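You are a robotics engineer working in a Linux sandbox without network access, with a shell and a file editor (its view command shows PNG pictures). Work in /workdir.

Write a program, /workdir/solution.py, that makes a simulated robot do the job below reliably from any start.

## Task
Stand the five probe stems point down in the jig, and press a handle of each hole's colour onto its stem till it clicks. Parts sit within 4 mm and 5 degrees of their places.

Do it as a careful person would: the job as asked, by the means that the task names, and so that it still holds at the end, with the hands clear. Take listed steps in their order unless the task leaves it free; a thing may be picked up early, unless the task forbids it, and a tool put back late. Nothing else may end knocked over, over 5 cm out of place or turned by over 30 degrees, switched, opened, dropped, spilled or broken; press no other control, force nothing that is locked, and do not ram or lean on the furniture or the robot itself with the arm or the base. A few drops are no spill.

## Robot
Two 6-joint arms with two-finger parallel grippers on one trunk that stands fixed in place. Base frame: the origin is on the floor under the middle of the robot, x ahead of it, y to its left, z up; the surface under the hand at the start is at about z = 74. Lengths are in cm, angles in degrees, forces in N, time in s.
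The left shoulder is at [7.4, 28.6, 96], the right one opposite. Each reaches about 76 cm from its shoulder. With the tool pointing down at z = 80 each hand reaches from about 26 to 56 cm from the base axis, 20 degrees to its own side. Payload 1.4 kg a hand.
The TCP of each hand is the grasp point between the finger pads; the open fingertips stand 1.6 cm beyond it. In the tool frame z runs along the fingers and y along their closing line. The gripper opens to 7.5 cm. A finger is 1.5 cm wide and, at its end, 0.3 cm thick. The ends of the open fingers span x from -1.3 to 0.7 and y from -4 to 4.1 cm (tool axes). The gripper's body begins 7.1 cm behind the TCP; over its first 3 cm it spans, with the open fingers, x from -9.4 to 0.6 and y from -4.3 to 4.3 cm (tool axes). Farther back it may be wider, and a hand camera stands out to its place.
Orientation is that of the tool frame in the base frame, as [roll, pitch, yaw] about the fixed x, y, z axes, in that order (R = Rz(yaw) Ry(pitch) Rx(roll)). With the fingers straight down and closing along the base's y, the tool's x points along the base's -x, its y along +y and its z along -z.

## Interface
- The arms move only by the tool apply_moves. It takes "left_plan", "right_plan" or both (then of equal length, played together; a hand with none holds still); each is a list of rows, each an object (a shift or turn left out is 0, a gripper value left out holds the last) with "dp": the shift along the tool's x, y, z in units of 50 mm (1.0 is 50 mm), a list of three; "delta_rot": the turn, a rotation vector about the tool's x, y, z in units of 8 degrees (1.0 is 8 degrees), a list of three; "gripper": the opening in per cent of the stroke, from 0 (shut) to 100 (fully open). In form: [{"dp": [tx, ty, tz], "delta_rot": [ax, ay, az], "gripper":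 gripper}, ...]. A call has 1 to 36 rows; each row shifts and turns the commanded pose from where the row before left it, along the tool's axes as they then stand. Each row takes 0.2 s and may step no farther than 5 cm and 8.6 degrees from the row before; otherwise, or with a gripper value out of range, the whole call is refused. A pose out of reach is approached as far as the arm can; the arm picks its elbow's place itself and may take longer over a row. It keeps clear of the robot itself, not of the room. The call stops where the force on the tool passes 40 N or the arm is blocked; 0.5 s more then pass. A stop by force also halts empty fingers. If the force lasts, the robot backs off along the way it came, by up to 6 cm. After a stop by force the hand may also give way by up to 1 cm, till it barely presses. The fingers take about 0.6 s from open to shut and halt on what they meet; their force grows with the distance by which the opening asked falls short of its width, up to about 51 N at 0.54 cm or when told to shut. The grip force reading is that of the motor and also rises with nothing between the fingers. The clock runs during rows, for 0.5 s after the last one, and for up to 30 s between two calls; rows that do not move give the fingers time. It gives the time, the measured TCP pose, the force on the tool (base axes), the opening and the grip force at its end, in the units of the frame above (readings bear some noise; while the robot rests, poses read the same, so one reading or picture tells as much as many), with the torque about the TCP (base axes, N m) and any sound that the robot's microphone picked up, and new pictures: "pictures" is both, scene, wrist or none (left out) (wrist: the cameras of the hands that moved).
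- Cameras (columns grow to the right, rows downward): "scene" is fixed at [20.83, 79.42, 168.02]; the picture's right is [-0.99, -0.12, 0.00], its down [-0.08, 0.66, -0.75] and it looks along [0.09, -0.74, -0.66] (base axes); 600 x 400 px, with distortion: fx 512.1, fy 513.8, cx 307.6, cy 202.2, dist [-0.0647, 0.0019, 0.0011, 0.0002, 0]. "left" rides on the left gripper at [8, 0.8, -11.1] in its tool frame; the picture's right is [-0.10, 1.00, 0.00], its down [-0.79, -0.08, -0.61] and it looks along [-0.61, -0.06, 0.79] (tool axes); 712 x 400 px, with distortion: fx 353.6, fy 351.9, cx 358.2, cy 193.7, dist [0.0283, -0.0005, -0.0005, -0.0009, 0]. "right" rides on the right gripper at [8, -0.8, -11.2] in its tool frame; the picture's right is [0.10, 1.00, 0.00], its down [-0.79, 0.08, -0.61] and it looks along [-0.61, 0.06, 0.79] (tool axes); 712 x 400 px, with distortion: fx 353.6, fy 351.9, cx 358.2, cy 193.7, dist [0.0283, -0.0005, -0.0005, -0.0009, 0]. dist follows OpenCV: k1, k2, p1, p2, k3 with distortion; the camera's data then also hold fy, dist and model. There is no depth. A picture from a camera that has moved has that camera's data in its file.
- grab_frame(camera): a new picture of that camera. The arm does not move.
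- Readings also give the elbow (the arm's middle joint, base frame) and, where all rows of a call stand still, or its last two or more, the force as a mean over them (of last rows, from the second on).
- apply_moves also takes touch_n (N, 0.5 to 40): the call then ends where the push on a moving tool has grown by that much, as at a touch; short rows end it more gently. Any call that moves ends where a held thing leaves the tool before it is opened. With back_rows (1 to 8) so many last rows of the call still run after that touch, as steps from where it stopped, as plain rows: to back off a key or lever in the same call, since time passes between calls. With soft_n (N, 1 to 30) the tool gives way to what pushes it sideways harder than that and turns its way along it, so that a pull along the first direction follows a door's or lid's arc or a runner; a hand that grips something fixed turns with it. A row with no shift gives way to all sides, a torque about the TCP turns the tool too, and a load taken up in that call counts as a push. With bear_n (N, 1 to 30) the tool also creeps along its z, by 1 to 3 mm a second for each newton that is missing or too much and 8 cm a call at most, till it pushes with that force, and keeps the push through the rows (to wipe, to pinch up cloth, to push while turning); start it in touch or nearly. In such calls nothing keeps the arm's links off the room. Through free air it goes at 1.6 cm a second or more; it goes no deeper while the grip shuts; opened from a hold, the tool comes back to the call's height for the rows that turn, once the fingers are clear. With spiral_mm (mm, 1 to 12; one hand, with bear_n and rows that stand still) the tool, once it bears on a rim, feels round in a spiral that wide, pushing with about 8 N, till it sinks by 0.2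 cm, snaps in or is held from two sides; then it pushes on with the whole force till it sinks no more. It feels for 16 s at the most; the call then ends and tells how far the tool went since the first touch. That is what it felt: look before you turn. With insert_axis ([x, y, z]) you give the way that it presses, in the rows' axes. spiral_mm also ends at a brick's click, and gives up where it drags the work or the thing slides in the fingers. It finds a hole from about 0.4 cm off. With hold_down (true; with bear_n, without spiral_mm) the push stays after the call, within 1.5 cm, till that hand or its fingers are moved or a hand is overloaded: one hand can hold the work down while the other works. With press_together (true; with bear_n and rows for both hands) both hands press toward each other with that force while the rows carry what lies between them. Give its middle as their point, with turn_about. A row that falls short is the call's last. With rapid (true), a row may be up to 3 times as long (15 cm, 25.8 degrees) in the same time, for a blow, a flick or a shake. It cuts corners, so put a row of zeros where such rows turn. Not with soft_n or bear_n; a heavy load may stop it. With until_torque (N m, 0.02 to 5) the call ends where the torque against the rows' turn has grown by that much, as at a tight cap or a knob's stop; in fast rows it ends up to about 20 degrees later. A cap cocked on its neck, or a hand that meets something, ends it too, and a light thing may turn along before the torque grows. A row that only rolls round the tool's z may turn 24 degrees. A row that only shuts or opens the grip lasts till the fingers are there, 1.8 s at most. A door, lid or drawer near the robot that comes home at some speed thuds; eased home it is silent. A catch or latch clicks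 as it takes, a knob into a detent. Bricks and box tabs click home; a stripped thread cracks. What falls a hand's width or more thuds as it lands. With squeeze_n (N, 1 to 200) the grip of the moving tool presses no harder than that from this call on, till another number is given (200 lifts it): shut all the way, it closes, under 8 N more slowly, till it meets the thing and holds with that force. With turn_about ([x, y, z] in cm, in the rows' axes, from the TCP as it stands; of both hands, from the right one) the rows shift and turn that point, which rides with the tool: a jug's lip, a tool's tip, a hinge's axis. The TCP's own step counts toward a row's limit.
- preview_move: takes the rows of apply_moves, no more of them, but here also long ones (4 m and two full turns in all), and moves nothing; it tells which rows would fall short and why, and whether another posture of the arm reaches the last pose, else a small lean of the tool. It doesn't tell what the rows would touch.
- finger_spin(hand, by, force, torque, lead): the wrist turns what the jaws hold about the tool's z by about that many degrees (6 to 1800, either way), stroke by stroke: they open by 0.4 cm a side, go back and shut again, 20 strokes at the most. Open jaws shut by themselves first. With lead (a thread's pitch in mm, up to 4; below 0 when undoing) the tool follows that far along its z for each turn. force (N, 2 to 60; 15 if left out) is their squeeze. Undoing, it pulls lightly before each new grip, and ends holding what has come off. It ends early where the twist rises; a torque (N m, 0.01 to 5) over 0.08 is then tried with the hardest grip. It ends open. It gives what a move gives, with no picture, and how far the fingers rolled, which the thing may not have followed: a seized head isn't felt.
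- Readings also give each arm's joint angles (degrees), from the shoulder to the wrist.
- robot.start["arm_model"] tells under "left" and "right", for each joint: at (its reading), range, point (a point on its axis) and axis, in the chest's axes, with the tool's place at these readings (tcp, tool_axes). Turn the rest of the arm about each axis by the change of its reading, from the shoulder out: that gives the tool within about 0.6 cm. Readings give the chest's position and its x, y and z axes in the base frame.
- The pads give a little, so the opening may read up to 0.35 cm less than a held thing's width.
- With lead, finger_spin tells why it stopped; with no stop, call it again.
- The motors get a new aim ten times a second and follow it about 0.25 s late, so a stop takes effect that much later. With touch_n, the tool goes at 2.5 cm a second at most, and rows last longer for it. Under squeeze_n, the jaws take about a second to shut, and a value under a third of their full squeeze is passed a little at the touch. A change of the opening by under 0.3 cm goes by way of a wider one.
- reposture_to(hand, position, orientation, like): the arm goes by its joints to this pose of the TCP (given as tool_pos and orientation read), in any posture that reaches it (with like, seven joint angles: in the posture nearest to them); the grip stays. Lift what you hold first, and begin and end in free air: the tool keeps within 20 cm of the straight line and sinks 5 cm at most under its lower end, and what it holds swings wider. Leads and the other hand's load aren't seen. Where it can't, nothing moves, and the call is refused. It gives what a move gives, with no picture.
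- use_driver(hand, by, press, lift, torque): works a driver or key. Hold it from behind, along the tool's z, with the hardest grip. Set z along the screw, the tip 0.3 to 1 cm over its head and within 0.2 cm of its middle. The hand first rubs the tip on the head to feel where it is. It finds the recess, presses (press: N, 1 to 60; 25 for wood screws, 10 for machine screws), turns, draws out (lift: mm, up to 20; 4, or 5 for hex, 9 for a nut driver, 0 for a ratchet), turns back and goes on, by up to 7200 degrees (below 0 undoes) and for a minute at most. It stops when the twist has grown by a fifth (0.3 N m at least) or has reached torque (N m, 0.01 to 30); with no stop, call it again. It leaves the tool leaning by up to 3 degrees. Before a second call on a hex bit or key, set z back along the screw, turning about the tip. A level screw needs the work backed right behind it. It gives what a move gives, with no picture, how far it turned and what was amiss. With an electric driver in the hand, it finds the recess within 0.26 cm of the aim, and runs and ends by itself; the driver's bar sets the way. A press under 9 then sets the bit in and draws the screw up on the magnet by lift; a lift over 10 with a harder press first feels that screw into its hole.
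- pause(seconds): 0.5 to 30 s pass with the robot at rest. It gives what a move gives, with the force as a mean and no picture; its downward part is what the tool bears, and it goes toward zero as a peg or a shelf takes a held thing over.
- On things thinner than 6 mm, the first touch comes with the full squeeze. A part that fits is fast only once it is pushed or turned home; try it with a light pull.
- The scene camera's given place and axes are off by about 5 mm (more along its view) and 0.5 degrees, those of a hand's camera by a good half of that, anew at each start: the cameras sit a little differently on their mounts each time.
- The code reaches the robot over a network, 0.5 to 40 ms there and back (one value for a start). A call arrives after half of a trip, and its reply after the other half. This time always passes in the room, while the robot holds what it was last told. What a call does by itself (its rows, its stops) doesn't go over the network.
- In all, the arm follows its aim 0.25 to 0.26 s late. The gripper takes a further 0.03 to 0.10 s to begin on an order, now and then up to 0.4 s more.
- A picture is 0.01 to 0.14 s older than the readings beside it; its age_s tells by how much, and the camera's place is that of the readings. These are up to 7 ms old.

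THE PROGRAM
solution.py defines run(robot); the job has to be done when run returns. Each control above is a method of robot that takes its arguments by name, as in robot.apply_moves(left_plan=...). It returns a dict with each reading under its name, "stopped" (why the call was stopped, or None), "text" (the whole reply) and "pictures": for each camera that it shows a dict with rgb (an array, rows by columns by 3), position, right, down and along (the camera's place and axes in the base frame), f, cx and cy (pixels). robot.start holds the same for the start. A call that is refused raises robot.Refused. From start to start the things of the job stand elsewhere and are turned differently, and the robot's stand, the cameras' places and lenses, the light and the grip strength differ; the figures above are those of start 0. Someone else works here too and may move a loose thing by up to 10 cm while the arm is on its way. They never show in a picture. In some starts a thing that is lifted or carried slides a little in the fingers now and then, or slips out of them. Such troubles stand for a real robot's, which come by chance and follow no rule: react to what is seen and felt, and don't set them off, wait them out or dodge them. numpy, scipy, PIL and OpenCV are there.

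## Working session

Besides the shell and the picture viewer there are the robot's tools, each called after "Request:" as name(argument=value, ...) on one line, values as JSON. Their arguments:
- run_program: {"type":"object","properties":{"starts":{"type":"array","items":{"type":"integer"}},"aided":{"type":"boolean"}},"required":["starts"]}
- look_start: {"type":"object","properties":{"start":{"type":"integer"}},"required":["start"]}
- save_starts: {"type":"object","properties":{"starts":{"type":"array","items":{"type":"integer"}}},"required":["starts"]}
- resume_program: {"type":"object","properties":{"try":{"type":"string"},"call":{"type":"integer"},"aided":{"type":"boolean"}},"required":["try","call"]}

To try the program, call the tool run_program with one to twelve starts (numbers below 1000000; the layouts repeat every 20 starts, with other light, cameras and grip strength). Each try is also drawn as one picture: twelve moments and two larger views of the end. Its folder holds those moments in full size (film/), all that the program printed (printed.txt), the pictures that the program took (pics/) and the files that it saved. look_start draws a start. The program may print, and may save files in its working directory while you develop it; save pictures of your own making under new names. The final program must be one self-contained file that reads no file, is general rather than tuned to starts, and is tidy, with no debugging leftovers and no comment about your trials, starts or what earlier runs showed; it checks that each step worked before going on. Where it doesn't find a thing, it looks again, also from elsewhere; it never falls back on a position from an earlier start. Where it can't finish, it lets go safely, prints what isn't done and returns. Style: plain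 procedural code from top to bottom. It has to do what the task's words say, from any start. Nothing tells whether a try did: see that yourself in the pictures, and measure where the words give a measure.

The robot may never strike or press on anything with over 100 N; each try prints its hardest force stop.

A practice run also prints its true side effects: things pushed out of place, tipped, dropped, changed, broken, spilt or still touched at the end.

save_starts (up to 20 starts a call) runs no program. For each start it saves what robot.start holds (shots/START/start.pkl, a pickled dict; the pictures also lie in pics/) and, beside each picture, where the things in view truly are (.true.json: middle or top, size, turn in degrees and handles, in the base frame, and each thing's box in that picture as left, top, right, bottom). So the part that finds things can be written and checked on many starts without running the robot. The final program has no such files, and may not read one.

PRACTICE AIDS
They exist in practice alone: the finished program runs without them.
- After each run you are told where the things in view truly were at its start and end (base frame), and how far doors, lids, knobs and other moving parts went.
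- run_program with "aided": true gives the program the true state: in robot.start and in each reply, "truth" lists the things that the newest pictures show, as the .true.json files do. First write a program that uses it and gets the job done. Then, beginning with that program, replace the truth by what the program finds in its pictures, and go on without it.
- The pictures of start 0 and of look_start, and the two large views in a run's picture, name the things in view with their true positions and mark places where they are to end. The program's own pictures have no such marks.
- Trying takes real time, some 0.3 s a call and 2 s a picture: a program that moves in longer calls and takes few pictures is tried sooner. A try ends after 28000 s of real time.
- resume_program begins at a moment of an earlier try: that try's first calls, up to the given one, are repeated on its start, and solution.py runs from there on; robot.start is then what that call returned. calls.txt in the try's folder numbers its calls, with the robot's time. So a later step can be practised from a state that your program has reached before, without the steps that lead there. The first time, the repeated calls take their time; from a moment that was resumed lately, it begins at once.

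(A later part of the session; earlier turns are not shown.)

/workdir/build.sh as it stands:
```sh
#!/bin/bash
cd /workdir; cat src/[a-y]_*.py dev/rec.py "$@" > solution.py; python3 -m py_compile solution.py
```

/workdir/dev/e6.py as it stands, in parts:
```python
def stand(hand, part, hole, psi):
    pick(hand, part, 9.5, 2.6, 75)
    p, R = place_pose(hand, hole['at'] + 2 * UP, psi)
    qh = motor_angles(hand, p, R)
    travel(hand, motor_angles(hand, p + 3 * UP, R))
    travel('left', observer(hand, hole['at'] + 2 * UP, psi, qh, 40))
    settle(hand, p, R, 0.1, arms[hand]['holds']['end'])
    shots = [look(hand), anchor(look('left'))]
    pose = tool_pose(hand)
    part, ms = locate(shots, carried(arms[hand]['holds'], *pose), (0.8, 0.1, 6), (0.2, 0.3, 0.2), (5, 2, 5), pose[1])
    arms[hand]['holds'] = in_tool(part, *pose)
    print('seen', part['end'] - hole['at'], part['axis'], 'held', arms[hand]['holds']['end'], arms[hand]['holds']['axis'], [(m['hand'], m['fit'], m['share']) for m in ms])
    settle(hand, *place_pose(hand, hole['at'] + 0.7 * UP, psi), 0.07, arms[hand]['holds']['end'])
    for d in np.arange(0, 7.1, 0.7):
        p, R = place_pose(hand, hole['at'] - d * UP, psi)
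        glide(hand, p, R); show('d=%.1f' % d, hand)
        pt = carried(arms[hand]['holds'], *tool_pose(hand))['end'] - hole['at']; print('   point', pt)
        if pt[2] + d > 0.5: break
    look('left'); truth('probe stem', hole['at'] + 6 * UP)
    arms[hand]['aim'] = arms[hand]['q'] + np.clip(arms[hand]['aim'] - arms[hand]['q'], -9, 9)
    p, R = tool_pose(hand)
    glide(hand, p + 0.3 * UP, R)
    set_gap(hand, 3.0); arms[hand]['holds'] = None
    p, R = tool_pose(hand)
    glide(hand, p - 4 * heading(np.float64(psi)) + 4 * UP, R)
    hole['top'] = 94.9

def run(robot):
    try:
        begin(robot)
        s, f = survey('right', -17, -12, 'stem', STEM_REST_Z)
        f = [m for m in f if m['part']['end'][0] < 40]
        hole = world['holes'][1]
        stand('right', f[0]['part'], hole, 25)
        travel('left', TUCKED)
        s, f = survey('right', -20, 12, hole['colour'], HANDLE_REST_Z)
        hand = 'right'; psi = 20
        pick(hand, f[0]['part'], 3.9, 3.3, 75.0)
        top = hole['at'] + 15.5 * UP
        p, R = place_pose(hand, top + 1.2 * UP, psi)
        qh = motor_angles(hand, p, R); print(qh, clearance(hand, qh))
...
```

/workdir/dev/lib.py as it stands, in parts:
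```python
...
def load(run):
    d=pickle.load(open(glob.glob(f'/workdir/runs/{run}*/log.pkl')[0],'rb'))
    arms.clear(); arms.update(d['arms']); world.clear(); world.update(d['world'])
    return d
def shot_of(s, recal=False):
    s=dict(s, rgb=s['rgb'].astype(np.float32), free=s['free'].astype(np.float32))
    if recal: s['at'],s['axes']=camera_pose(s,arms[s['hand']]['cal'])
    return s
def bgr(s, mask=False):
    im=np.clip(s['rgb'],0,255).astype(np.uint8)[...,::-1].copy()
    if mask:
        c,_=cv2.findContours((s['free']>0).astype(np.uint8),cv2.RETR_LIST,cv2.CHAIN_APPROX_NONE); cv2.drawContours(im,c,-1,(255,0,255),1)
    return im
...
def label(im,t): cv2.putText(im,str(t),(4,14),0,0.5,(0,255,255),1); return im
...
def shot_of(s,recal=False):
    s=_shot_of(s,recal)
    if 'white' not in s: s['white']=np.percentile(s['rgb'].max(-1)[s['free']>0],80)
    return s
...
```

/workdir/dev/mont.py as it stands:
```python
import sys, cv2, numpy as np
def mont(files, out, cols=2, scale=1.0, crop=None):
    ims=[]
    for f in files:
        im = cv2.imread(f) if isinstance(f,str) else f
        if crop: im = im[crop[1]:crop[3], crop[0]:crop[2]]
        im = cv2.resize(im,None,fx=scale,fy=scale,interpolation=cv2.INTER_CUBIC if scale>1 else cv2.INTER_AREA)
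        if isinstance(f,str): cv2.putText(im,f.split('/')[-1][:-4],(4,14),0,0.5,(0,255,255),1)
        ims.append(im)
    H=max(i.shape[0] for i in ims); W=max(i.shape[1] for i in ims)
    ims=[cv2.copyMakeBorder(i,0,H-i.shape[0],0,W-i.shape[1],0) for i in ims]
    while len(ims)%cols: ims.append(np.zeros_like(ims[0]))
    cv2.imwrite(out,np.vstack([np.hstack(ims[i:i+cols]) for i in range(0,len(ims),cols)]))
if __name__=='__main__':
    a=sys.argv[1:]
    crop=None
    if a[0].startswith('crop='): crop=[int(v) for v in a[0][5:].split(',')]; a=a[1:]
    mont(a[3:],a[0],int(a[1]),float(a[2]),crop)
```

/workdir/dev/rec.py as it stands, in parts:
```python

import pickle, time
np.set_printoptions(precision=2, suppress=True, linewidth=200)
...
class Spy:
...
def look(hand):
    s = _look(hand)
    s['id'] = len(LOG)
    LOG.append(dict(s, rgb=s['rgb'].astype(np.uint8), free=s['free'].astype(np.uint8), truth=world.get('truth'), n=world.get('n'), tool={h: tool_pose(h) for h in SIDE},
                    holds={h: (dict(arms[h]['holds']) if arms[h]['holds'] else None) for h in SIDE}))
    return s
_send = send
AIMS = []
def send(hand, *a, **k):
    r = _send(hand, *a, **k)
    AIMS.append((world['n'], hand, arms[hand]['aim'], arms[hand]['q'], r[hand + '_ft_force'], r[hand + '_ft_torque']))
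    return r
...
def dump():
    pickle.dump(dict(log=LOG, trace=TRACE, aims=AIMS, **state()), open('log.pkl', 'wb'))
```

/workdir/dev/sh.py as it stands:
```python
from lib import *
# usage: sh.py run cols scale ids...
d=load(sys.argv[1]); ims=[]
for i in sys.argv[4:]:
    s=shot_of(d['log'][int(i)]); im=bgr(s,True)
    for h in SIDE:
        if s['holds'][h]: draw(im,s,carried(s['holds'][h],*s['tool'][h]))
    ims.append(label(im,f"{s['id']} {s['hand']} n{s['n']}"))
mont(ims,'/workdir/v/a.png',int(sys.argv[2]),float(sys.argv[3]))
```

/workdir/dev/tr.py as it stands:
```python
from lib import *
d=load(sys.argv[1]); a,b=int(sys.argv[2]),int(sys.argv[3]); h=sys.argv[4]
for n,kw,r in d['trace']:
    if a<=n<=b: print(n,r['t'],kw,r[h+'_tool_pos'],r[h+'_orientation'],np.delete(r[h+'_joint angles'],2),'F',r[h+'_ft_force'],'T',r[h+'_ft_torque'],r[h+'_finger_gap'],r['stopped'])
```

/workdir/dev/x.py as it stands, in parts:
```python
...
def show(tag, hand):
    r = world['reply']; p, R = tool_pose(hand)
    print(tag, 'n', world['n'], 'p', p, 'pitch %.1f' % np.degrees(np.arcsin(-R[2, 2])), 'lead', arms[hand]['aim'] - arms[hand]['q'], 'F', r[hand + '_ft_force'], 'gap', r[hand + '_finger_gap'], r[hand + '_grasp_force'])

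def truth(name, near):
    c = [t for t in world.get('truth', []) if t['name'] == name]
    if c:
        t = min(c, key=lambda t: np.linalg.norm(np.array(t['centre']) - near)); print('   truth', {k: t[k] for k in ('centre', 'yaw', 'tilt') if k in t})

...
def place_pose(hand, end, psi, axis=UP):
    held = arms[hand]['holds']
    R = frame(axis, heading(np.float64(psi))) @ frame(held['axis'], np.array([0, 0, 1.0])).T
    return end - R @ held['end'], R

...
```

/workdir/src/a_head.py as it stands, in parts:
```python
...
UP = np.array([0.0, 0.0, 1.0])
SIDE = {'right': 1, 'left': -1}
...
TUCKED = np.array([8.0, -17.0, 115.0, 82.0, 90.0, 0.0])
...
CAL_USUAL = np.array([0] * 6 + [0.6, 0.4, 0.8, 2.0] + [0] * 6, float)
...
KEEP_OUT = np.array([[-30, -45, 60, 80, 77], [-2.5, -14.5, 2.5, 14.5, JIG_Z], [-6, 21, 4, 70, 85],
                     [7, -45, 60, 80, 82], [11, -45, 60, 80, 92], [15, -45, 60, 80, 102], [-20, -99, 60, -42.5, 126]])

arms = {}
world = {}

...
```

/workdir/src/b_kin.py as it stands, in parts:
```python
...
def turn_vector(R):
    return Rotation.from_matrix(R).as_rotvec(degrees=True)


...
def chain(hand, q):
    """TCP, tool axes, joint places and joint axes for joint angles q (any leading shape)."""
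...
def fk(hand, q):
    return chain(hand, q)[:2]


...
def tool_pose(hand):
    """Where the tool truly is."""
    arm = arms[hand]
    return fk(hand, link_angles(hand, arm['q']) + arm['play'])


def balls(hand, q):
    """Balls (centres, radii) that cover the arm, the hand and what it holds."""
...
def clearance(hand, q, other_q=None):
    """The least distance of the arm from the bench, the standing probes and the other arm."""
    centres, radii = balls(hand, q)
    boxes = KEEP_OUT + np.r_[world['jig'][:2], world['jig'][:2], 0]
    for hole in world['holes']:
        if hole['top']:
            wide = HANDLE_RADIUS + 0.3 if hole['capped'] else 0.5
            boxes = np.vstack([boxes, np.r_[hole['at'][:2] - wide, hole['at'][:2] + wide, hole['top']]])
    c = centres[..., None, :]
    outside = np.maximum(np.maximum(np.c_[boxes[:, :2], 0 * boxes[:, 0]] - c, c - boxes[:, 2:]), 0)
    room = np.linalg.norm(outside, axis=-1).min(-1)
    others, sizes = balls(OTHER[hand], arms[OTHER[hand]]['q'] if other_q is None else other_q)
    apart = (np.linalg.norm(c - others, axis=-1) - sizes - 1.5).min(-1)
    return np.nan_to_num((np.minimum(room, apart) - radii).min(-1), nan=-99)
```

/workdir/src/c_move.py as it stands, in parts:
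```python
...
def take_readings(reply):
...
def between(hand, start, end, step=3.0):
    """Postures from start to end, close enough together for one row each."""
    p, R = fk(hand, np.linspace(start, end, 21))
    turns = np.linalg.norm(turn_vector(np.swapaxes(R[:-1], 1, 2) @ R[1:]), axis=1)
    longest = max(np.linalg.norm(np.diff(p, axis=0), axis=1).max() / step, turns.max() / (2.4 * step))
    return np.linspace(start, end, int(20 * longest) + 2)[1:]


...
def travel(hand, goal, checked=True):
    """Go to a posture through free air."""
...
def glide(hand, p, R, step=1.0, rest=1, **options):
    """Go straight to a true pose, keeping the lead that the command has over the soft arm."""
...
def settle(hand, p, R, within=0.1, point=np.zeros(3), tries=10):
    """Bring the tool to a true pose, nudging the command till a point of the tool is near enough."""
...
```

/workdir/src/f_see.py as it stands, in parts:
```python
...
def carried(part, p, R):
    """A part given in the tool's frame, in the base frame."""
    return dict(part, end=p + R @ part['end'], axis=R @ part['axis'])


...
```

Request:
run_program(starts=[0], aided=true)

```text
start 0: the program crashed; ended at 170 s after 102 calls; force stops 0; side effects: none; picture: runs/010_start0/film.png
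truly, at the start (base frame, cm): probe stem middle [23.5, -21.4, 76.6], turned 90.0 degrees; probe stem middle [27.1, -21.6, 76.6], turned 90.0 degrees; probe stem middle [30.7, -21.8, 76.6], turned 90.0 degrees; probe stem middle [34.3, -21.4, 76.6], turned 90.0 degrees; probe stem middle [37.9, -21.6, 76.6], turned 90.0 degrees; red handle middle [36.0, 5.2, 75.7], turned 102.0 degrees; yellow handle middle [29.2, 2.9, 75.7], turned 102.0 degrees; green handle middle [39.4, 6.4, 75.7], turned 102.0 degrees; blue handle middle [25.8, 1.8, 75.7], turned 102.0 degrees; black handle middle [32.6, 4.1, 75.7], turned 102.0 degrees; handle board middle [32.6, 4.1, 74.5], turned -71.0 degrees; red hose plug middle [25.2, 14.9, 74.7], turned 90.0 degrees; blue hose plug middle [33.8, 14.9, 74.7], turned 90.0 degrees; stem rest middle [30.7, -21.6, 75.4], turned -90.0 degrees; yellow hose plug middle [29.5, 18.9, 74.7], turned 90.0 degrees; green hose plug middle [38.1, 18.9, 74.7], turned 90.0 degrees
truly, at the end (base frame, cm): probe stem middle [48.1, -14.9, 84.9], turned -151.0 degrees; probe stem middle [30.6, -21.9, 76.6], turned 15.0 degrees; probe stem middle [34.2, -21.4, 76.6], turned 14.0 degrees; probe stem middle [37.8, -21.6, 76.6], turned 20.0 degrees; red handle middle [36.0, 5.2, 75.7], turned 102.0 degrees; yellow handle middle [29.2, 2.9, 75.7], turned 102.0 degrees; green handle middle [39.4, 6.4, 75.7], turned 102.0 degrees; blue handle middle [25.8, 1.8, 75.7], turned 102.0 degrees; black handle middle [32.6, 4.1, 75.7], turned 102.0 degrees; handle board middle [32.6, 4.1, 74.5], turned -71.0 degrees; red hose plug middle [25.2, 14.9, 74.7], turned 90.0 degrees; blue hose plug middle [33.8, 14.9, 74.7], turned 90.0 degrees; yellow hose plug middle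 [29.5, 18.9, 74.7], turned 90.0 degrees; green hose plug middle [38.1, 18.9, 74.7], turned 90.0 degrees; stem rest middle [30.5, -21.7, 75.4], turned -90.0 degrees
roll (np.float64(39.46599782859321), 0)
hover [-0.12  0.03  0.  ] [(np.float32(0.5978309), np.float32(0.93964))]
low [ 0.06  0.13 -0.  ] [(np.float32(0.59875935), np.float32(0.682313))]
down n 73 p [ 26.09 -22.2   77.01] pitch 70.0 lead [ 0.42  0.83  0.28 -0.27  0.69 -0.34] F [1.4, 0.1, 2.5] gap 2.55 0.0
want [ 26.18 -22.18  77.  ]
shut n 74 p [ 26.13 -22.22  76.99] pitch 69.9 lead [ 0.41  0.72  0.32 -0.2   0.55 -0.34] F [-0.5, -1.0, 3.9] gap 0.3 51.3
held [8.76 0.01 3.61] [-0.94 -0.01 -0.34]
lifted n 76 p [ 25.83 -22.47  83.95] pitch 68.6 lead [ 0.12 -1.38 -0.62  1.08  0.28  0.07] F [1.7, -1.2, -4.1] gap 0.3 51.1
observer [-65.  30.  26. -30.] [33.15 43.76 68.35 38.62 59.73 -1.08]
seen [-0.23  0.18  2.03] [ 0.02 -0.02  1.  ] held [8.76 0.25 3.54] [-0.94 -0.03 -0.33] [('right', np.float32(0.34270424), np.float32(0.14879876)), ('left', np.float32(0.4141078), np.float32(0.24882591))]
d=0.0 n 86 p [ 46.98 -15.72  88.68] pitch 19.7 lead [-0.37  0.26  0.45 -0.81 -0.52 -0.73] F [0.6, 0.5, 3.0] gap 0.3 51.2
   point [-0.01 -0.03 -0.14]
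d=0.7 n 87 p [ 47.02 -15.71  88.52] pitch 18.8 lead [-0.35  0.83  0.51 -0.89 -0.43 -0.73] F [-2.1, 0.1, 6.6] gap 0.3 50.9
   point [ 0.18  0.03 -0.28]
d=1.4 n 88 p [ 47.37 -15.54  88.47] pitch 16.9 lead [-0.21  1.3   0.58  0.96  0.   -0.7 ] F [-4.1, -0.5, 7.5] gap 0.3 51.0
   point [ 0.81  0.3  -0.31]
   truth {'centre': [48.1, -14.5, 89.4], 'yaw': -152.0, 'tilt': 2}
roll (np.float64(18.594929640663565), -15)
Traceback (most recent call last):
  File "solution.py", line 827, in run
    pick(hand, f[0]['part'], 3.9, 3.3, 75.0)
    ~~~~^^^^^^^^^^^^^^^^^^^^^^^^^^^^^^^^^^^^
  File "solution.py", line 757, in pick
    travel(hand, motor_angles(hand, p - 7 * down, R)); set_gap(hand, gap)
    ~~~~~~^^^^^^^^^^^^^^^^^^^^^^^^^^^^^^^^^^^^^^^^^^^
  File "solution.py", line 257, in travel
    raise Stuck('the %s arm does not get where it is sent' % hand)
<run_path>.Stuck: the right arm does not get where it is sent
```

```bash
cd /workdir; sed 's/np.float32//g' runs/010_start0/printed.txt | cut -c1-250 | tail -n +24
```

```text
  File "solution.py", line 827, in run
    pick(hand, f[0]['part'], 3.9, 3.3, 75.0)
    ~~~~^^^^^^^^^^^^^^^^^^^^^^^^^^^^^^^^^^^^
  File "solution.py", line 757, in pick
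    travel(hand, motor_angles(hand, p - 7 * down, R)); set_gap(hand, gap)
    ~~~~~~^^^^^^^^^^^^^^^^^^^^^^^^^^^^^^^^^^^^^^^^^^^
  File "solution.py", line 257, in travel
    raise Stuck('the %s arm does not get where it is sent' % hand)
<run_path>.Stuck: the right arm does not get where it is sent
```

```bash
cd /workdir/dev; python3 tr.py 010_start0 94 102 right; python3 - <<'E'
from lib import *
d=load('010_start0')
for a in d['aims'][-7:]: print(a[:4])
print(d['trace'][-2][2]['text'])
E
python3 sh.py 010_start0 2 1 -6 -4 -3 -2
```

```text
94 157.7 {} [23.57, 2.01, 97.06] [178.0, 2.8, -178.6] [56.1 23.  78.5 75.2 91.1 54.6] F [-3.2, -6.4, -2.1] T [0.04, 0.01, 0.05] 3.0 None
95 159.5 {} [23.62, 1.98, 97.09] [177.9, 2.8, -178.7] [56.  23.  78.6 75.2 91.  54.6] F [-0.1, -0.3, 0.3] T [-0.02, -0.01, -0.02] 7.47 None
97 164.2 {} [22.71, 2.53, 86.14] [-161.2, -10.7, -90.7] [ 74.   38.3  85.2  61.6 110.9 -16.2] F [0.5, 2.4, 1.9] T [0.03, 0.05, -0.06] 7.47 None
98 165.3 {} [22.77, 2.41, 85.96] [-161.1, -10.9, -90.4] [ 74.   38.3  85.8  61.1 111.1 -16.5] F [0.6, 0.1, 2.0] T [-0.02, 0.08, -0.03] 7.47 None
99 166.4 {} [22.76, 2.41, 85.96] [-161.1, -10.9, -90.3] [ 74.   38.3  85.8  61.1 111.1 -16.5] F [0.8, 1.0, 1.5] T [-0.02, 0.05, -0.05] 7.47 None
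100 167.6 {} [22.76, 2.4, 85.95] [-161.1, -10.9, -90.3] [ 74.   38.3  85.8  61.1 111.1 -16.5] F [1.0, -0.1, 2.0] T [0.01, 0.06, -0.08] 7.47 None
101 168.7 {} [22.75, 2.4, 85.94] [-161.1, -11.0, -90.3] [ 74.   38.3  85.9  61.1 111.1 -16.5] F [0.1, 0.7, 2.6] T [0.0, 0.06, -0.08] 7.47 None
102 169.8 {} [22.74, 2.4, 85.94] [-161.1, -11.0, -90.3] [ 74.   38.3  85.9  61.1 111.1 -16.5] F [0.2, 0.0, 1.2] T [0.01, 0.05, -0.09] 7.47 None
(95, 'right', array([56.23, 24.23, 76.62, 76.61, 91.42, 55.47]), array([55.97, 22.99, 78.54, 75.14, 91.07, 54.59]))
(97, 'right', array([ 76.7 ,  40.91,  87.37,  58.91, 114.49, -27.53]), array([ 73.98,  38.4 ,  85.14,  61.65, 110.93, -16.14]))
(98, 'right', array([ 76.7 ,  40.91,  87.37,  58.91, 114.49, -27.53]), array([ 73.95,  38.37,  85.71,  61.15, 111.11, -16.49]))
(99, 'right', array([ 76.7 ,  40.91,  87.37,  58.91, 114.49, -27.53]), array([ 73.98,  38.33,  85.77,  61.09, 111.12, -16.57]))
(100, 'right', array([ 76.7 ,  40.91,  87.37,  58.91, 114.49, -27.53]), array([ 73.97,  38.32,  85.82,  61.06, 111.12, -16.58]))
(101, 'right', array([ 76.7 ,  40.91,  87.37,  58.91, 114.49, -27.53]), array([ 74.  ,  38.41,  85.72,  61.17, 111.14, -16.55]))
(102, 'right', array([ 76.7 ,  40.91,  87.37,  58.91, 114.49, -27.53]), array([ 74.01,  38.41,  85.72,  61.17, 111.14, -16.54]))
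t: 168.7
left_tool_pos: [20.99, 27.5, 99.55]
left_orientation: [-179.5, 0.4, 171.4]
left_ft_force: [2.6, -0.9, 1.6]
left_mean force: [2.23, -1.16, 1.71]
left_ft_torque: [-0.09, -0.03, -0.06]
left_finger_gap: 7.51
left_grasp_force: 0.2
left_joint angles: [8.9, -17.0, 0.0, 115.3, 81.2, 89.5, 0.3]
left_elbow: [0.41, 30.89, 121.3]
right_tool_pos: [22.75, 2.4, 85.94]
right_orientation: [-161.1, -11.0, -90.3]
right_ft_force: [0.1, 0.7, 2.6]
right_mean force: [0.58, 0.46, 1.36]
right_ft_torque: [0.0, 0.06, -0.08]
right_finger_gap: 7.47
right_grasp_force: 0.0
right_joint angles: [74.0, 38.3, 0.0, 85.9, 61.1, 111.1, -16.5]
right_elbow: [11.12, -12.29, 116.71]
right joints allow a turn about the tool's z of: [140.0, 0.0]
chest position: [-0.01, 0.01, 95.99]
chest axes: [[1.0, 0.0, 0.0], [0.0, 1.0, 0.0], [0.0, 0.0, 1.0]]
```

View /workdir/v/a.png

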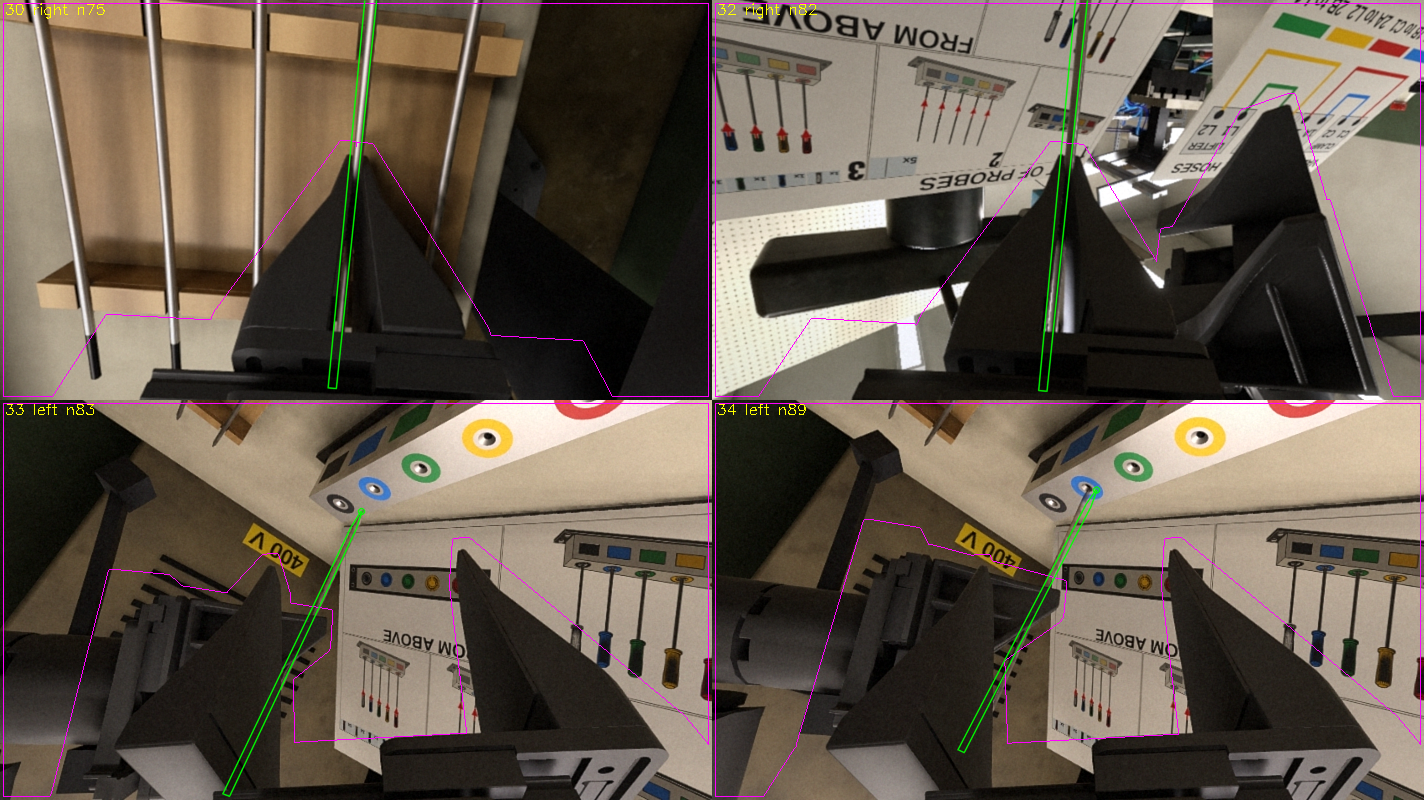

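```bash
cd /workdir && cat > dev/e7.py <<'E'
def preview(hand, goal):
    p, R = fk(hand, np.vstack([arms[hand]['aim'], between(hand, arms[hand]['aim'], goal, 6)]))
    rows = [{'dp': (R[k].T @ (p[k + 1] - p[k]) / 5).tolist(), 'delta_rot': (turn_vector(R[k].T @ R[k + 1]) / 8).tolist()} for k in range(len(p) - 1)]
    return world['robot'].preview_move(**{hand + '_plan': rows[:36]})
def run(robot):
    world.update(robot=robot, holes=[], sightings=[], n=0)
    for hand in SIDE:
        arms[hand] = {'cal': CAL_USUAL.copy(), 'play': np.zeros(6), 'holds': None}
    take_readings(robot.start)
    for hand in ('left', 'right'):
        arms[hand]['aim'] = arms[hand]['q']
        travel(hand, np.r_[arms[hand]['q'][0], TUCKED[1:]], checked=False)
        travel(hand, TUCKED, checked=False)
    r = preview('right', np.array([76.7, 40.91, 87.37, 58.91, 114.49, -27.53])); print(r)
    r = preview('right', np.array([56.7, 40.91, 87.37, 58.91, 114.49, -27.53])); print(r)
    rng = np.random.default_rng(0); out = []
    while len(out) < 400:
        q = rng.uniform([-10, -15, 50, -80, 40, -110], [100, 70, 165, 84, 140, 110])
        p, R = fk('right', q)
        if p[2] < 74 or p[2] > 115 or p[0] < 12 or R[2, 2] > 0.1: continue
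        out.append((q, preview('right', q)['text']))
    pickle.dump(out, open('prev.pkl', 'wb'))
E
./build.sh dev/e7.py
```

```text
(no output)
```

Request:
run_program(starts=[0], aided=true)

```text
start 0: the program ran to its end; ended at 16 s after 406 calls; force stops 0; side effects: none; picture: runs/011_start0/film.png
truly, at the start (base frame, cm): probe stem middle [23.5, -21.4, 76.6], turned 90.0 degrees; probe stem middle [27.1, -21.6, 76.6], turned 90.0 degrees; probe stem middle [30.7, -21.8, 76.6], turned 90.0 degrees; probe stem middle [34.3, -21.4, 76.6], turned 90.0 degrees; probe stem middle [37.9, -21.6, 76.6], turned 90.0 degrees; red handle middle [36.0, 5.2, 75.7], turned 102.0 degrees; yellow handle middle [29.2, 2.9, 75.7], turned 102.0 degrees; green handle middle [39.4, 6.4, 75.7], turned 102.0 degrees; blue handle middle [25.8, 1.8, 75.7], turned 102.0 degrees; black handle middle [32.6, 4.1, 75.7], turned 102.0 degrees; handle board middle [32.6, 4.1, 74.5], turned -71.0 degrees; red hose plug middle [25.2, 14.9, 74.7], turned 90.0 degrees; blue hose plug middle [33.8, 14.9, 74.7], turned 90.0 degrees; stem rest middle [30.7, -21.6, 75.4], turned -90.0 degrees; yellow hose plug middle [29.5, 18.9, 74.7], turned 90.0 degrees; green hose plug middle [38.1, 18.9, 74.7], turned 90.0 degrees
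truly, at the end (base frame, cm): probe stem middle [23.5, -21.4, 76.6], turned 90.0 degrees; probe stem middle [27.1, -21.6, 76.6], turned 90.0 degrees; probe stem middle [30.7, -21.8, 76.6], turned 90.0 degrees; probe stem middle [34.3, -21.4, 76.6], turned 90.0 degrees; probe stem middle [37.9, -21.6, 76.6], turned 90.0 degrees; red handle middle [36.0, 5.2, 75.7], turned 102.0 degrees; yellow handle middle [29.2, 2.9, 75.7], turned 102.0 degrees; green handle middle [39.4, 6.4, 75.7], turned 102.0 degrees; blue handle middle [25.8, 1.8, 75.7], turned 102.0 degrees; black handle middle [32.6, 4.1, 75.7], turned 102.0 degrees; stem rest middle [30.7, -21.6, 75.4], turned -90.0 degrees; yellow hose plug middle [29.5, 18.9, 74.7], turned 90.0 degrees; red hose plug middle [25.2, 14.9, 74.7], turned 90.0 degrees; blue hose plug middle [33.8, 14.9, 74.7], turned 90.0 degrees; green hose plug middle [38.1, 18.9, 74.7], turned 90.0 degrees; handle board middle [32.6, 4.1, 74.5], turned -71.0 degrees
.9, 74.7], 'size': [1.5, 1.7, 4.3], 'yaw': 90.0, 'tilt': 90, 'foot_top_z': [74.0, 75.5]}, {'name': 'handle board', 'centre': [32.6, 4.1, 74.5], 'size': [8.4, 18.0, 1.1], 'yaw': -71.0, 'tilt': 0, 'foot_top_z': [74.0, 75.1]}], 'pictures': {}}
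{'stopped': None, 'text': 'every row is in reach', 'every row is in reach': '', 'truth': [{'name': 'probe stem', 'centre': [23.5, -21.4, 76.6], 'size': [0.4, 0.4, 19.9], 'yaw': 90.0, 'tilt': 90, 'foot_top_z': [76.4, 76.8]}, {'name': 'probe stem', 'centre': [27.1, -21.6, 76.6], 'size': [0.4, 0.4, 19.9], 'yaw': 90.0, 'tilt': 90, 'foot_top_z': [76.4, 76.8]}, {'name': 'probe stem', 'centre': [30.7, -21.8, 76.6], 'size': [0.4, 0.4, 19.9], 'yaw': 90.0, 'tilt': 90, 'foot_top_z': [76.4, 76.8]}, {'name': 'probe stem', 'centre': [34.3, -21.4, 76.6], 'size': [0.4, 0.4, 19.9], 'yaw': 90.0, 'tilt': 90, 'foot_top_z': [76.4, 76.8]}, {'name': 'probe stem', 'centre': [37.9, -21.6, 76.6], 'size': [0.4, 0.4, 19.9], 'yaw': 90.0, 'tilt': 90, 'foot_top_z': [76.4, 76.8]}, {'name': 'red handle', 'centre': [36.0, 5.2, 75.7], 'size': [1.8, 1.8, 6.6], 'yaw': 102.0, 'tilt': 90, 'foot_top_z': [74.8, 76.6]}, {'name': 'yellow handle', 'centre': [29.2, 2.9, 75.7], 'size': [1.8, 1.8, 6.6], 'yaw': 102.0, 'tilt': 90, 'foot_top_z': [74.8, 76.6]}, {'name': 'green handle', 'centre': [39.4, 6.4, 75.7], 'size': [1.8, 1.8, 6.6], 'yaw': 102.0, 'tilt': 90, 'foot_top_z': [74.8, 76.6]}, {'name': 'blue handle', 'centre': [25.8, 1.8, 75.7], 'size': [1.8, 1.8, 6.6], 'yaw': 102.0, 'tilt': 90, 'foot_top_z': [74.8, 76.6]}, {'name': 'black handle', 'centre': [32.6, 4.1, 75.7], 'size': [1.8, 1.8, 6.6], 'yaw': 102.0, 'tilt': 90, 'foot_top_z': [74.8, 76.6]}, {'name': 'stem rest', 'centre': [30.7, -21.6, 75.4], 'size': [14.0, 18.0, 2.8], 'yaw': -90.0, 'tilt': 0, 'foot_top_z': [74.0, 76.7]}, {'name': 'yellow hose plug', 'centre': [29.5, 18.9, 74.7], 'size': [1.5, 1.7, 4.3], 'yaw': 90.0, 'tilt': 90, 'foot_top_z': [74.0, 75.5]}, {'name': 'red hose plug', 'centre': [25.2, 14.9, 74.7], 'size': [1.5, 1.7, 4.3], 'yaw': 90.0, 'tilt':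 90, 'foot_top_z': [74.0, 75.5]}, {'name': 'blue hose plug', 'centre': [33.8, 14.9, 74.7], 'size': [1.5, 1.7, 4.3], 'yaw': 90.0, 'tilt': 90, 'foot_top_z': [74.0, 75.5]}, {'name': 'green hose plug', 'centre': [38.1, 18.9, 74.7], 'size': [1.5, 1.7, 4.3], 'yaw': 90.0, 'tilt': 90, 'foot_top_z': [74.0, 75.5]}, {'name': 'handle board', 'centre': [32.6, 4.1, 74.5], 'size': [8.4, 18.0, 1.1], 'yaw': -71.0, 'tilt': 0, 'foot_top_z': [74.0, 75.1]}], 'pictures': {}}
```

```bash
cd /workdir/dev; head -c 900 ../runs/011_start0/printed.txt; echo; python3 - <<'E'
from lib import *
import re, collections
o=pickle.load(open('/workdir/runs/011_start0/prev.pkl','rb'))
c=collections.Counter(re.sub(r'[-\d.]+','N',t)[:260] for q,t in o)
for k,v in c.most_common(12): print(v,k)
E
```

```text
{'stopped': None, 'text': "right hand would fall short: row 9 (row 9: the arm would meet the robot's body; short by 2.2 cm and 5.0 degrees; no clear posture reaches the last pose from here; it does with the tool turned by [-6.0, 28.0, -9.0] degrees about the base axes)", 'right hand would fall short': "row 9 (row 9: the arm would meet the robot's body; short by 2.2 cm and 5.0 degrees; no clear posture reaches the last pose from here; it does with the tool turned by [-6.0, 28.0, -9.0] degrees about the base axes)", 'truth': [{'name': 'probe stem', 'centre': [23.5, -21.4, 76.6], 'size': [0.4, 0.4, 19.9], 'yaw': 90.0, 'tilt': 90, 'foot_top_z': [76.4, 76.8]}, {'name': 'probe stem', 'centre': [27.1, -21.6, 76.6], 'size': [0.4, 0.4, 19.9], 'yaw': 90.0, 'tilt': 90, 'foot_top_z': [76.4, 76.8]}, {'name': 'probe stem', 'centre': [30.7, -21.8, 76.6], 'size': [0.4, 0.4, 19.9], 'yaw': 90.0, 'tilt': 9
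315 every row is in reach
17 right hand would fall short: row N, N (row N: the arm would meet the robot's body; short by N cm and N degrees; no clear posture reaches the last pose from here)
14 right hand would fall short: row N (row N: the arm would meet the robot's body; short by N cm and N degrees; no clear posture reaches the last pose from here; it does with the tool turned by [N, N, N] degrees about the base axes)
10 right hand would fall short: row N, N, N (row N: the arm would meet the robot's body; short by N cm and N degrees; no clear posture reaches the last pose from here)
10 right hand would fall short: row N (row N: the arm would meet the robot's body; short by N cm and N degrees; no clear posture reaches the last pose from here)
8 right hand would fall short: row N, N, N, N, N (row N: the arm would meet the robot's body; short by N cm and N degrees; no clear posture reaches the last pose from here)
7 right hand would fall short: row N, N, N, N (row N: the arm would meet the robot's body; short by N cm and N degrees; no clear posture reaches the last pose from here)
4 right hand would fall short: row N, N (row N: the arm would meet the other arm; short by N cm and N degrees; no clear posture reaches the last pose from here; it does with the tool turned by [N, N, N] degrees about the base axes)
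2 right hand would fall short: row N (row N: the arm would meet the other arm; short by N cm and N degrees; no clear posture reaches the last pose from here; it does with the tool turned by [N, N, N] degrees about the base axes)
2 right hand would fall short: row N, N, N, N, N, N, N (row N: the arm would meet the robot's body; short by N cm and N degrees; no clear posture reaches the last pose from here)
2 right hand would fall short: row N, N (row N: the arm would meet the robot's body; short by N cm and N degrees; no clear posture reaches the last pose from here; it does with the tool turned by [N, N, N] degrees about the base axes)
1 right hand would fall short: row N, N, N, N, N (row N: the arm would meet the other arm; short by N cm and N degrees; no clear posture reaches the last pose from here)
```

```bash
cd /workdir/dev; python3 - <<'E'
from lib import *
d=load('010_start0')
o=pickle.load(open('/workdir/runs/011_start0/prev.pkl','rb'))
arms['right']['cal']=np.zeros(16); arms['right']['gap']=7.5
Q=np.array([q for q,t in o]); bad=np.array(["robot's body" in t for q,t in o]); other=np.array(["other arm" in t for q,t in o])
Q=Q[~other]; bad=bad[~other]
C,r=balls('right',Q)
p,R,pl,ax=chain('right',Q)
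up=pl[:,0:1]+np.linspace(0,1,5)[:,None]*(pl[:,1:2]-pl[:,0:1])
C=np.concatenate([C,up],1); r=np.r_[r,[4]*5]
def test(name,D):
    res=[]
    for k in range(D.shape[1]):
        d=D[:,k]; ths=np.sort(d); e=[((d<t)!=bad).sum() for t in ths]; res.append((min(e),k,ths[np.argmin(e)]))
    d=(D-r).min(1); ths=np.sort(d); e=[((d<t)!=bad).sum() for t in ths]
    print(name,sorted(res)[:3],'all',min(e),ths[np.argmin(e)],'max bad',d[bad].max(),'min good',d[~bad].min())
print(bad.sum(),len(bad))
for x0 in (-5,0,3,6): test('pole %d'%x0,np.linalg.norm(C[...,:2]-[x0,0],axis=-1))
test('x',C[...,0])
import matplotlib; matplotlib.use('Agg'); import matplotlib.pyplot as plt
f,a=plt.subplots(1,3,figsize=(16,6))
a[0].scatter(Q[:,0],Q[:,1],c=bad,cmap='bwr'); 
a[1].scatter(pl[:,2,1],pl[:,2,0],c=bad,cmap='bwr'); a[2].scatter(pl[:,1,1],pl[:,1,0],c=bad,cmap='bwr'); plt.savefig('/workdir/v/a.png')
E
```

```text
74 389
pole -5 [(np.int64(58), 20, np.float64(22.155590962089438)), (np.int64(58), 30, np.float64(22.155590962089438)), (np.int64(60), 29, np.float64(23.021160432742406))] all 66 11.210437422685702 max bad 28.986678403193977 min good 3.9598788591791196
pole 0 [(np.int64(59), 20, np.float64(18.281064971316503)), (np.int64(59), 30, np.float64(18.281064971316503)), (np.int64(61), 21, np.float64(13.772059797593718))] all 66 10.294596582070795 max bad 27.359094841977768 min good -0.6880553482772735
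pole 3 [(np.int64(60), 20, np.float64(17.67589092525721)), (np.int64(60), 30, np.float64(17.67589092525721)), (np.int64(62), 21, np.float64(12.316885509476528))] all 68 1.3345380661921054 max bad 26.733629067319793 min good -2.254791892641001
pole 6 [(np.int64(62), 20, np.float64(13.914717406126142)), (np.int64(62), 21, np.float64(11.423094057683217)), (np.int64(62), 30, np.float64(13.914717406126142))] all 71 -1.3059930113976632 max bad 26.392747193813392 min good -1.6700412456374303
x [(np.int64(43), 0, np.float64(20.406478909511456)), (np.int64(43), 1, np.float64(18.475640657103572)), (np.int64(43), 2, np.float64(18.22385335572867))] all 74 -3.376918898853349 max bad 3.999984032469415 min good -3.376918898853349Traceback (most recent call last):
  File "<stdin>", line 20, in <module>
ModuleNotFoundError: No module named 'matplotlib'
```

```bash
cd /workdir/dev; python3 - <<'E'
from lib import *
d=load('010_start0')
o=pickle.load(open('/workdir/runs/011_start0/prev.pkl','rb'))
arms['right']['cal']=np.zeros(16); arms['right']['gap']=7.5
Q=np.array([q for q,t in o]); bad=np.array(["robot's body" in t for q,t in o]); other=np.array(["other arm" in t for q,t in o])
T=[t for (q,t),x in zip(o,other) if not x]
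Q=Q[~other]; bad=bad[~other]
p,R,pl,ax=chain('right',Q)
C,r=balls('right',Q)
im=np.full((600,1800,3),255,np.uint8)
for k in range(len(Q)):
    col=(0,0,255) if bad[k] else (200,120,0)
    cv2.circle(im,(int(100+Q[k,0]*4),int(500-Q[k,1]*5)),3,col,-1)
    cv2.circle(im,(int(900-p[k,1]*6),int(580-p[k,0]*8)),3,col,-1)
    cv2.circle(im,(int(1250+p[k,0]*8),int(580-(p[k,2]-70)*12)),3,col,-1)
for v in range(0,101,20): cv2.putText(im,str(v),(100+v*4,595),0,.4,(0,0,0))
for v in range(0,71,10): cv2.putText(im,str(v),(620,580-v*8),0,.4,(0,0,0)); cv2.putText(im,str(v),(1250+v*8,595),0,.4,(0,0,0))
for v in range(-40,41,10): cv2.putText(im,str(v),(900-v*6,595),0,.4,(0,0,0))
cv2.imwrite('/workdir/v/a.png',im)
for k in np.where(bad&(p[:,0]>24))[0][:25]: print(Q[k].round(),p[k].round(),T[k][28:110])
E
```

```text
[ 73.  29. 157. -69. 124. -95.] [29.  0. 86.]  row 13 (row 13: the arm would meet the robot's body; short by 1.1 cm and 4.0 degr
[ -1.  12. 157.  -2. 130.  -9.] [ 24. -41.  79.]  row 7 (row 7: the arm would meet the robot's body; short by 1.1 cm and 2.0 degree
[ 74.  16. 141.  21. 135. -78.] [ 27. -10.  85.]  row 10, 11 (row 10: the arm would meet the robot's body; short by 2.1 cm and 10.0
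[ 76.  70.  81. -50. 105. -87.] [30. 32. 82.]  row 14 (row 14: the arm would meet the robot's body; short by 4.0 cm and 7.0 degr
[ 71.  34. 144.  14. 128. -58.] [ 24. -18.  76.]  row 8, 9, 10 (row 8: the arm would meet the robot's body; short by 0.8 cm and 5.0
```

View /workdir/v/a.png

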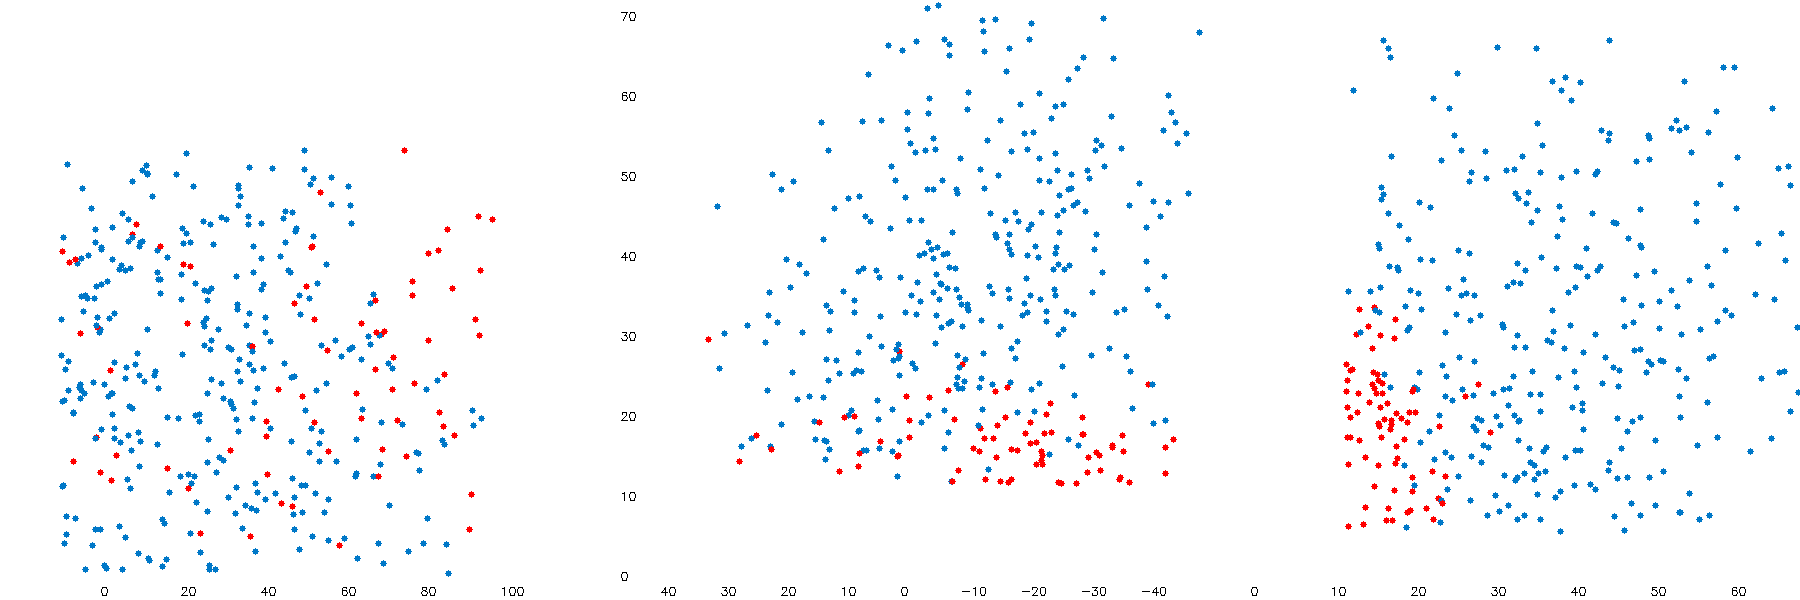

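```bash
cd /workdir/dev; python3 - <<'E'
from lib import *
d=load('010_start0')
o=pickle.load(open('/workdir/runs/011_start0/prev.pkl','rb'))
arms['right']['cal']=np.zeros(16); arms['right']['gap']=7.5
Q=np.array([q for q,t in o]); bad=np.array(["robot's body" in t for q,t in o]); other=np.array(["other arm" in t for q,t in o])
Q=Q[~other]; bad=bad[~other]
Q=np.vstack([Q,[74,38.4,85.7,61.2,111.1,-16.5]]); bad=np.r_[bad,True]
C,r=balls('right',Q)
res=[]
for x0 in np.arange(6,20,1.):
  for z0 in np.arange(78,104,1.):
    D=np.hypot(np.maximum(C[...,0]-x0,0),np.maximum(C[...,2]-z0,0))-r
    dd=D.min(1)
    for t in (0,1,2,3):
        res.append((((dd<t)!=bad).sum(),((dd>=t)&bad).sum(),x0,z0,t))
res.sort(); print(np.array(res[:8]))
_,_,x0,z0,t=res[0]
D=np.hypot(np.maximum(C[...,0]-x0,0),np.maximum(C[...,2]-z0,0))-r; dd=D.min(1)
p,R=fk('right',Q)
for k in np.where((dd<t)!=bad)[0]: print(bad[k],Q[k].round(),p[k].round(),dd[k].round(1),D[k].argmin(),C[k,D[k].argmin()])
E
```

```text
[[ 4.  3. 14. 84.  2.]
 [ 4.  3. 15. 85.  1.]
 [ 5.  2. 13. 84.  3.]
 [ 6.  0. 16. 87.  0.]
 [ 6.  3. 16. 86.  0.]
 [ 6.  5. 13. 83.  3.]
 [ 7.  2. 14. 83.  3.]
 [ 7.  2. 14. 85.  2.]]
True [ 86.  15. 157.  72. 120. -23.] [ 16. -33.  93.] 2.2 11 [ 13.13 -22.46  88.42]
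False [ -2.  58. 122.  45. 126. -33.] [ 20. -42.  74.] 1.5 0 [ 16.59 -39.76  73.97]
True [ 38.  -7. 150.  64. 132.  63.] [ 16. -33.  87.] 2.4 0 [ 17.5  -30.61  84.25]
True [ 74.  38.  86.  61. 111. -16.] [23.  2. 86.] 3.1 1 [18.07  3.31 86.31]
```

```bash
cd /workdir/dev; cat > zm.py <<'E'
from lib import *
# usage: zm.py run cols k w h  id:x:y ...
d=load(sys.argv[1]); ims=[]; k=int(sys.argv[3]); w,h=int(sys.argv[4]),int(sys.argv[5])
for a in sys.argv[6:]:
    i,x,y=map(int,a.split(':')); s=shot_of(d['log'][i]); im=cv2.copyMakeBorder(bgr(s),200,200,200,200,0)
    ims.append(label(cv2.resize(im[y+200-h//2:y+200+h//2,x+200-w//2:x+200+w//2],None,fx=k,fy=k,interpolation=cv2.INTER_CUBIC),i))
mont(ims,'/workdir/v/a.png',int(sys.argv[2]),1)
E
python3 zm.py 010_start0 3 5 110 110 33:375:100 34:375:100 34:470:50
```

```text
(no output)
```

View /workdir/v/a.png

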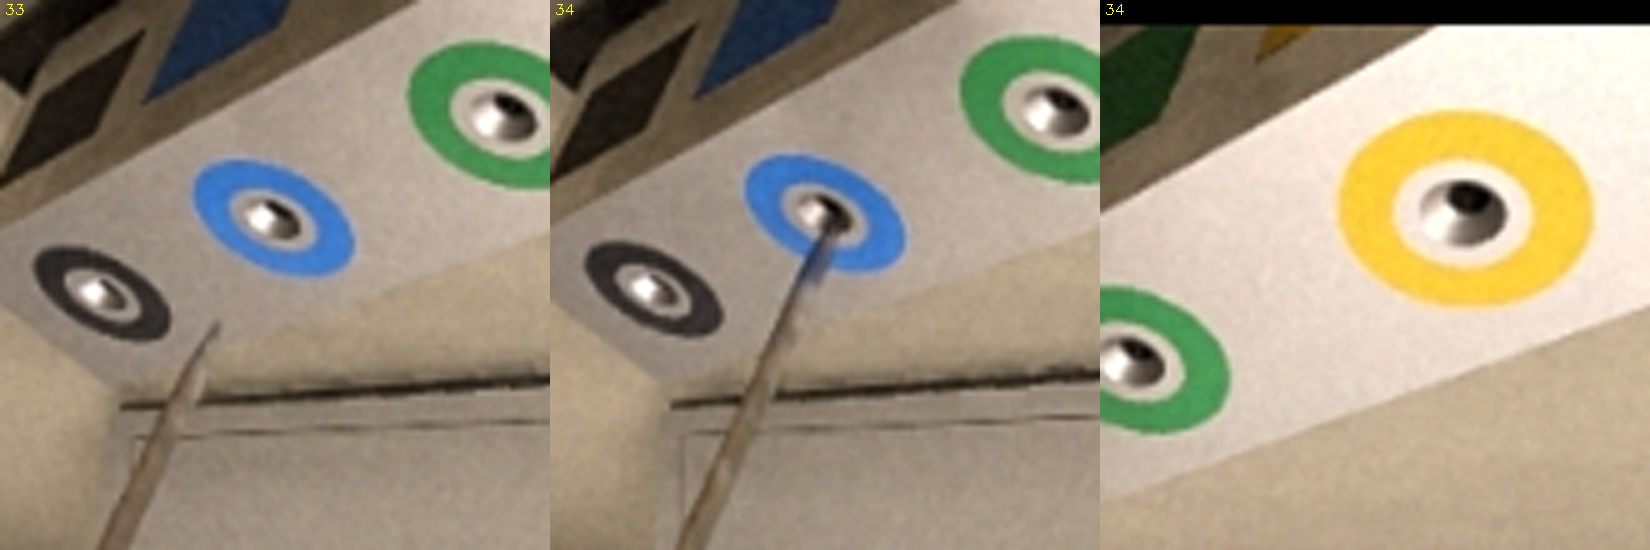

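```bash
cd /workdir && python3 - <<'E'
s=open('src/a_head.py').read()
s=s.replace("\narms = {}","BODY = np.array([-40, -99, 15, 99, 85])\n\narms = {}").replace("126]])\n\nBODY","126]])\nBODY")
open('src/a_head.py','w').write(s)
s=open('src/b_kin.py').read()
s=s.replace("boxes = KEEP_OUT + np.r_[world['jig'][:2], world['jig'][:2], 0]","boxes = np.vstack([BODY, KEEP_OUT + np.r_[world['jig'][:2], world['jig'][:2], 0]])")
open('src/b_kin.py','w').write(s)
s=open('dev/rec.py').read()
s=s.replace("    AIMS.append(","    SNAP[world['n']] = copy.deepcopy(dict(arms=arms, world={k: v for k, v in world.items() if k not in ('robot', 'reply', 'sightings', 'truth')}))\n    AIMS.append(")
s=s.replace("AIMS = []","AIMS = []; SNAP = {}").replace("aims=AIMS,","aims=AIMS, snap=SNAP,").replace("import pickle, time","import pickle, time, copy")
s+='''def resume(robot, run, n):
    d = pickle.load(open('/workdir/runs/%s/log.pkl' % run, 'rb'))
    k = max(i for i in d['snap'] if i <= n)
    arms.update(d['snap'][k]['arms']); world.update(d['snap'][k]['world']); world['sightings'] = d['world']['sightings']
    world['robot'] = Spy(robot); world['n'] = n
    return d
'''
open('dev/rec.py','w').write(s)
s=open('dev/e6.py').read()
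a=s.index("    for d in np.arange(0, 7.1, 0.7):"); b=s.index("    look('left'); truth('probe stem', hole['at'] + 6 * UP)")
s=s[:a]+'''    print('HOVER at call', world['n'])
    for off in ((0, 0), (0.25, 0), (-0.25, 0), (0, 0.25), (0, -0.25), (0.3, 0.3), (0, 0)):
        settle(hand, *place_pose(hand, hole['at'] + 0.7 * UP + np.r_[off, 0], psi), 0.07, arms[hand]['holds']['end'])
        t0 = world['t']
        r = send(hand, [], 6, bear_n=6, spiral_mm=4, insert_axis=(tool_pose(hand)[1].T @ -UP).tolist())
        print(off, 'dt', world['t'] - t0, [l for l in r['text'].split('\\n') if not l.startswith(('left_', 'right_', 'chest', 't:'))]); show('  spiral', hand)
        print('   point', carried(arms[hand]['holds'], *tool_pose(hand))['end'] - hole['at'])
        look('left'); truth('probe stem', hole['at'] + 6 * UP)
        arms[hand]['aim'] = arms[hand]['q']
        p, R = tool_pose(hand)
        if off != (0, 0) or 'again' not in world:
            world['again'] = 1
            glide(hand, p + 5.5 * UP, R); show('  out', hand)
'''+s[b:]
s=s.replace("world['holes'][1]","world['holes'][2]")
open('dev/e6.py','w').write(s)
E
./build.sh dev/x.py dev/e6.py
```

```text
(no output)
```

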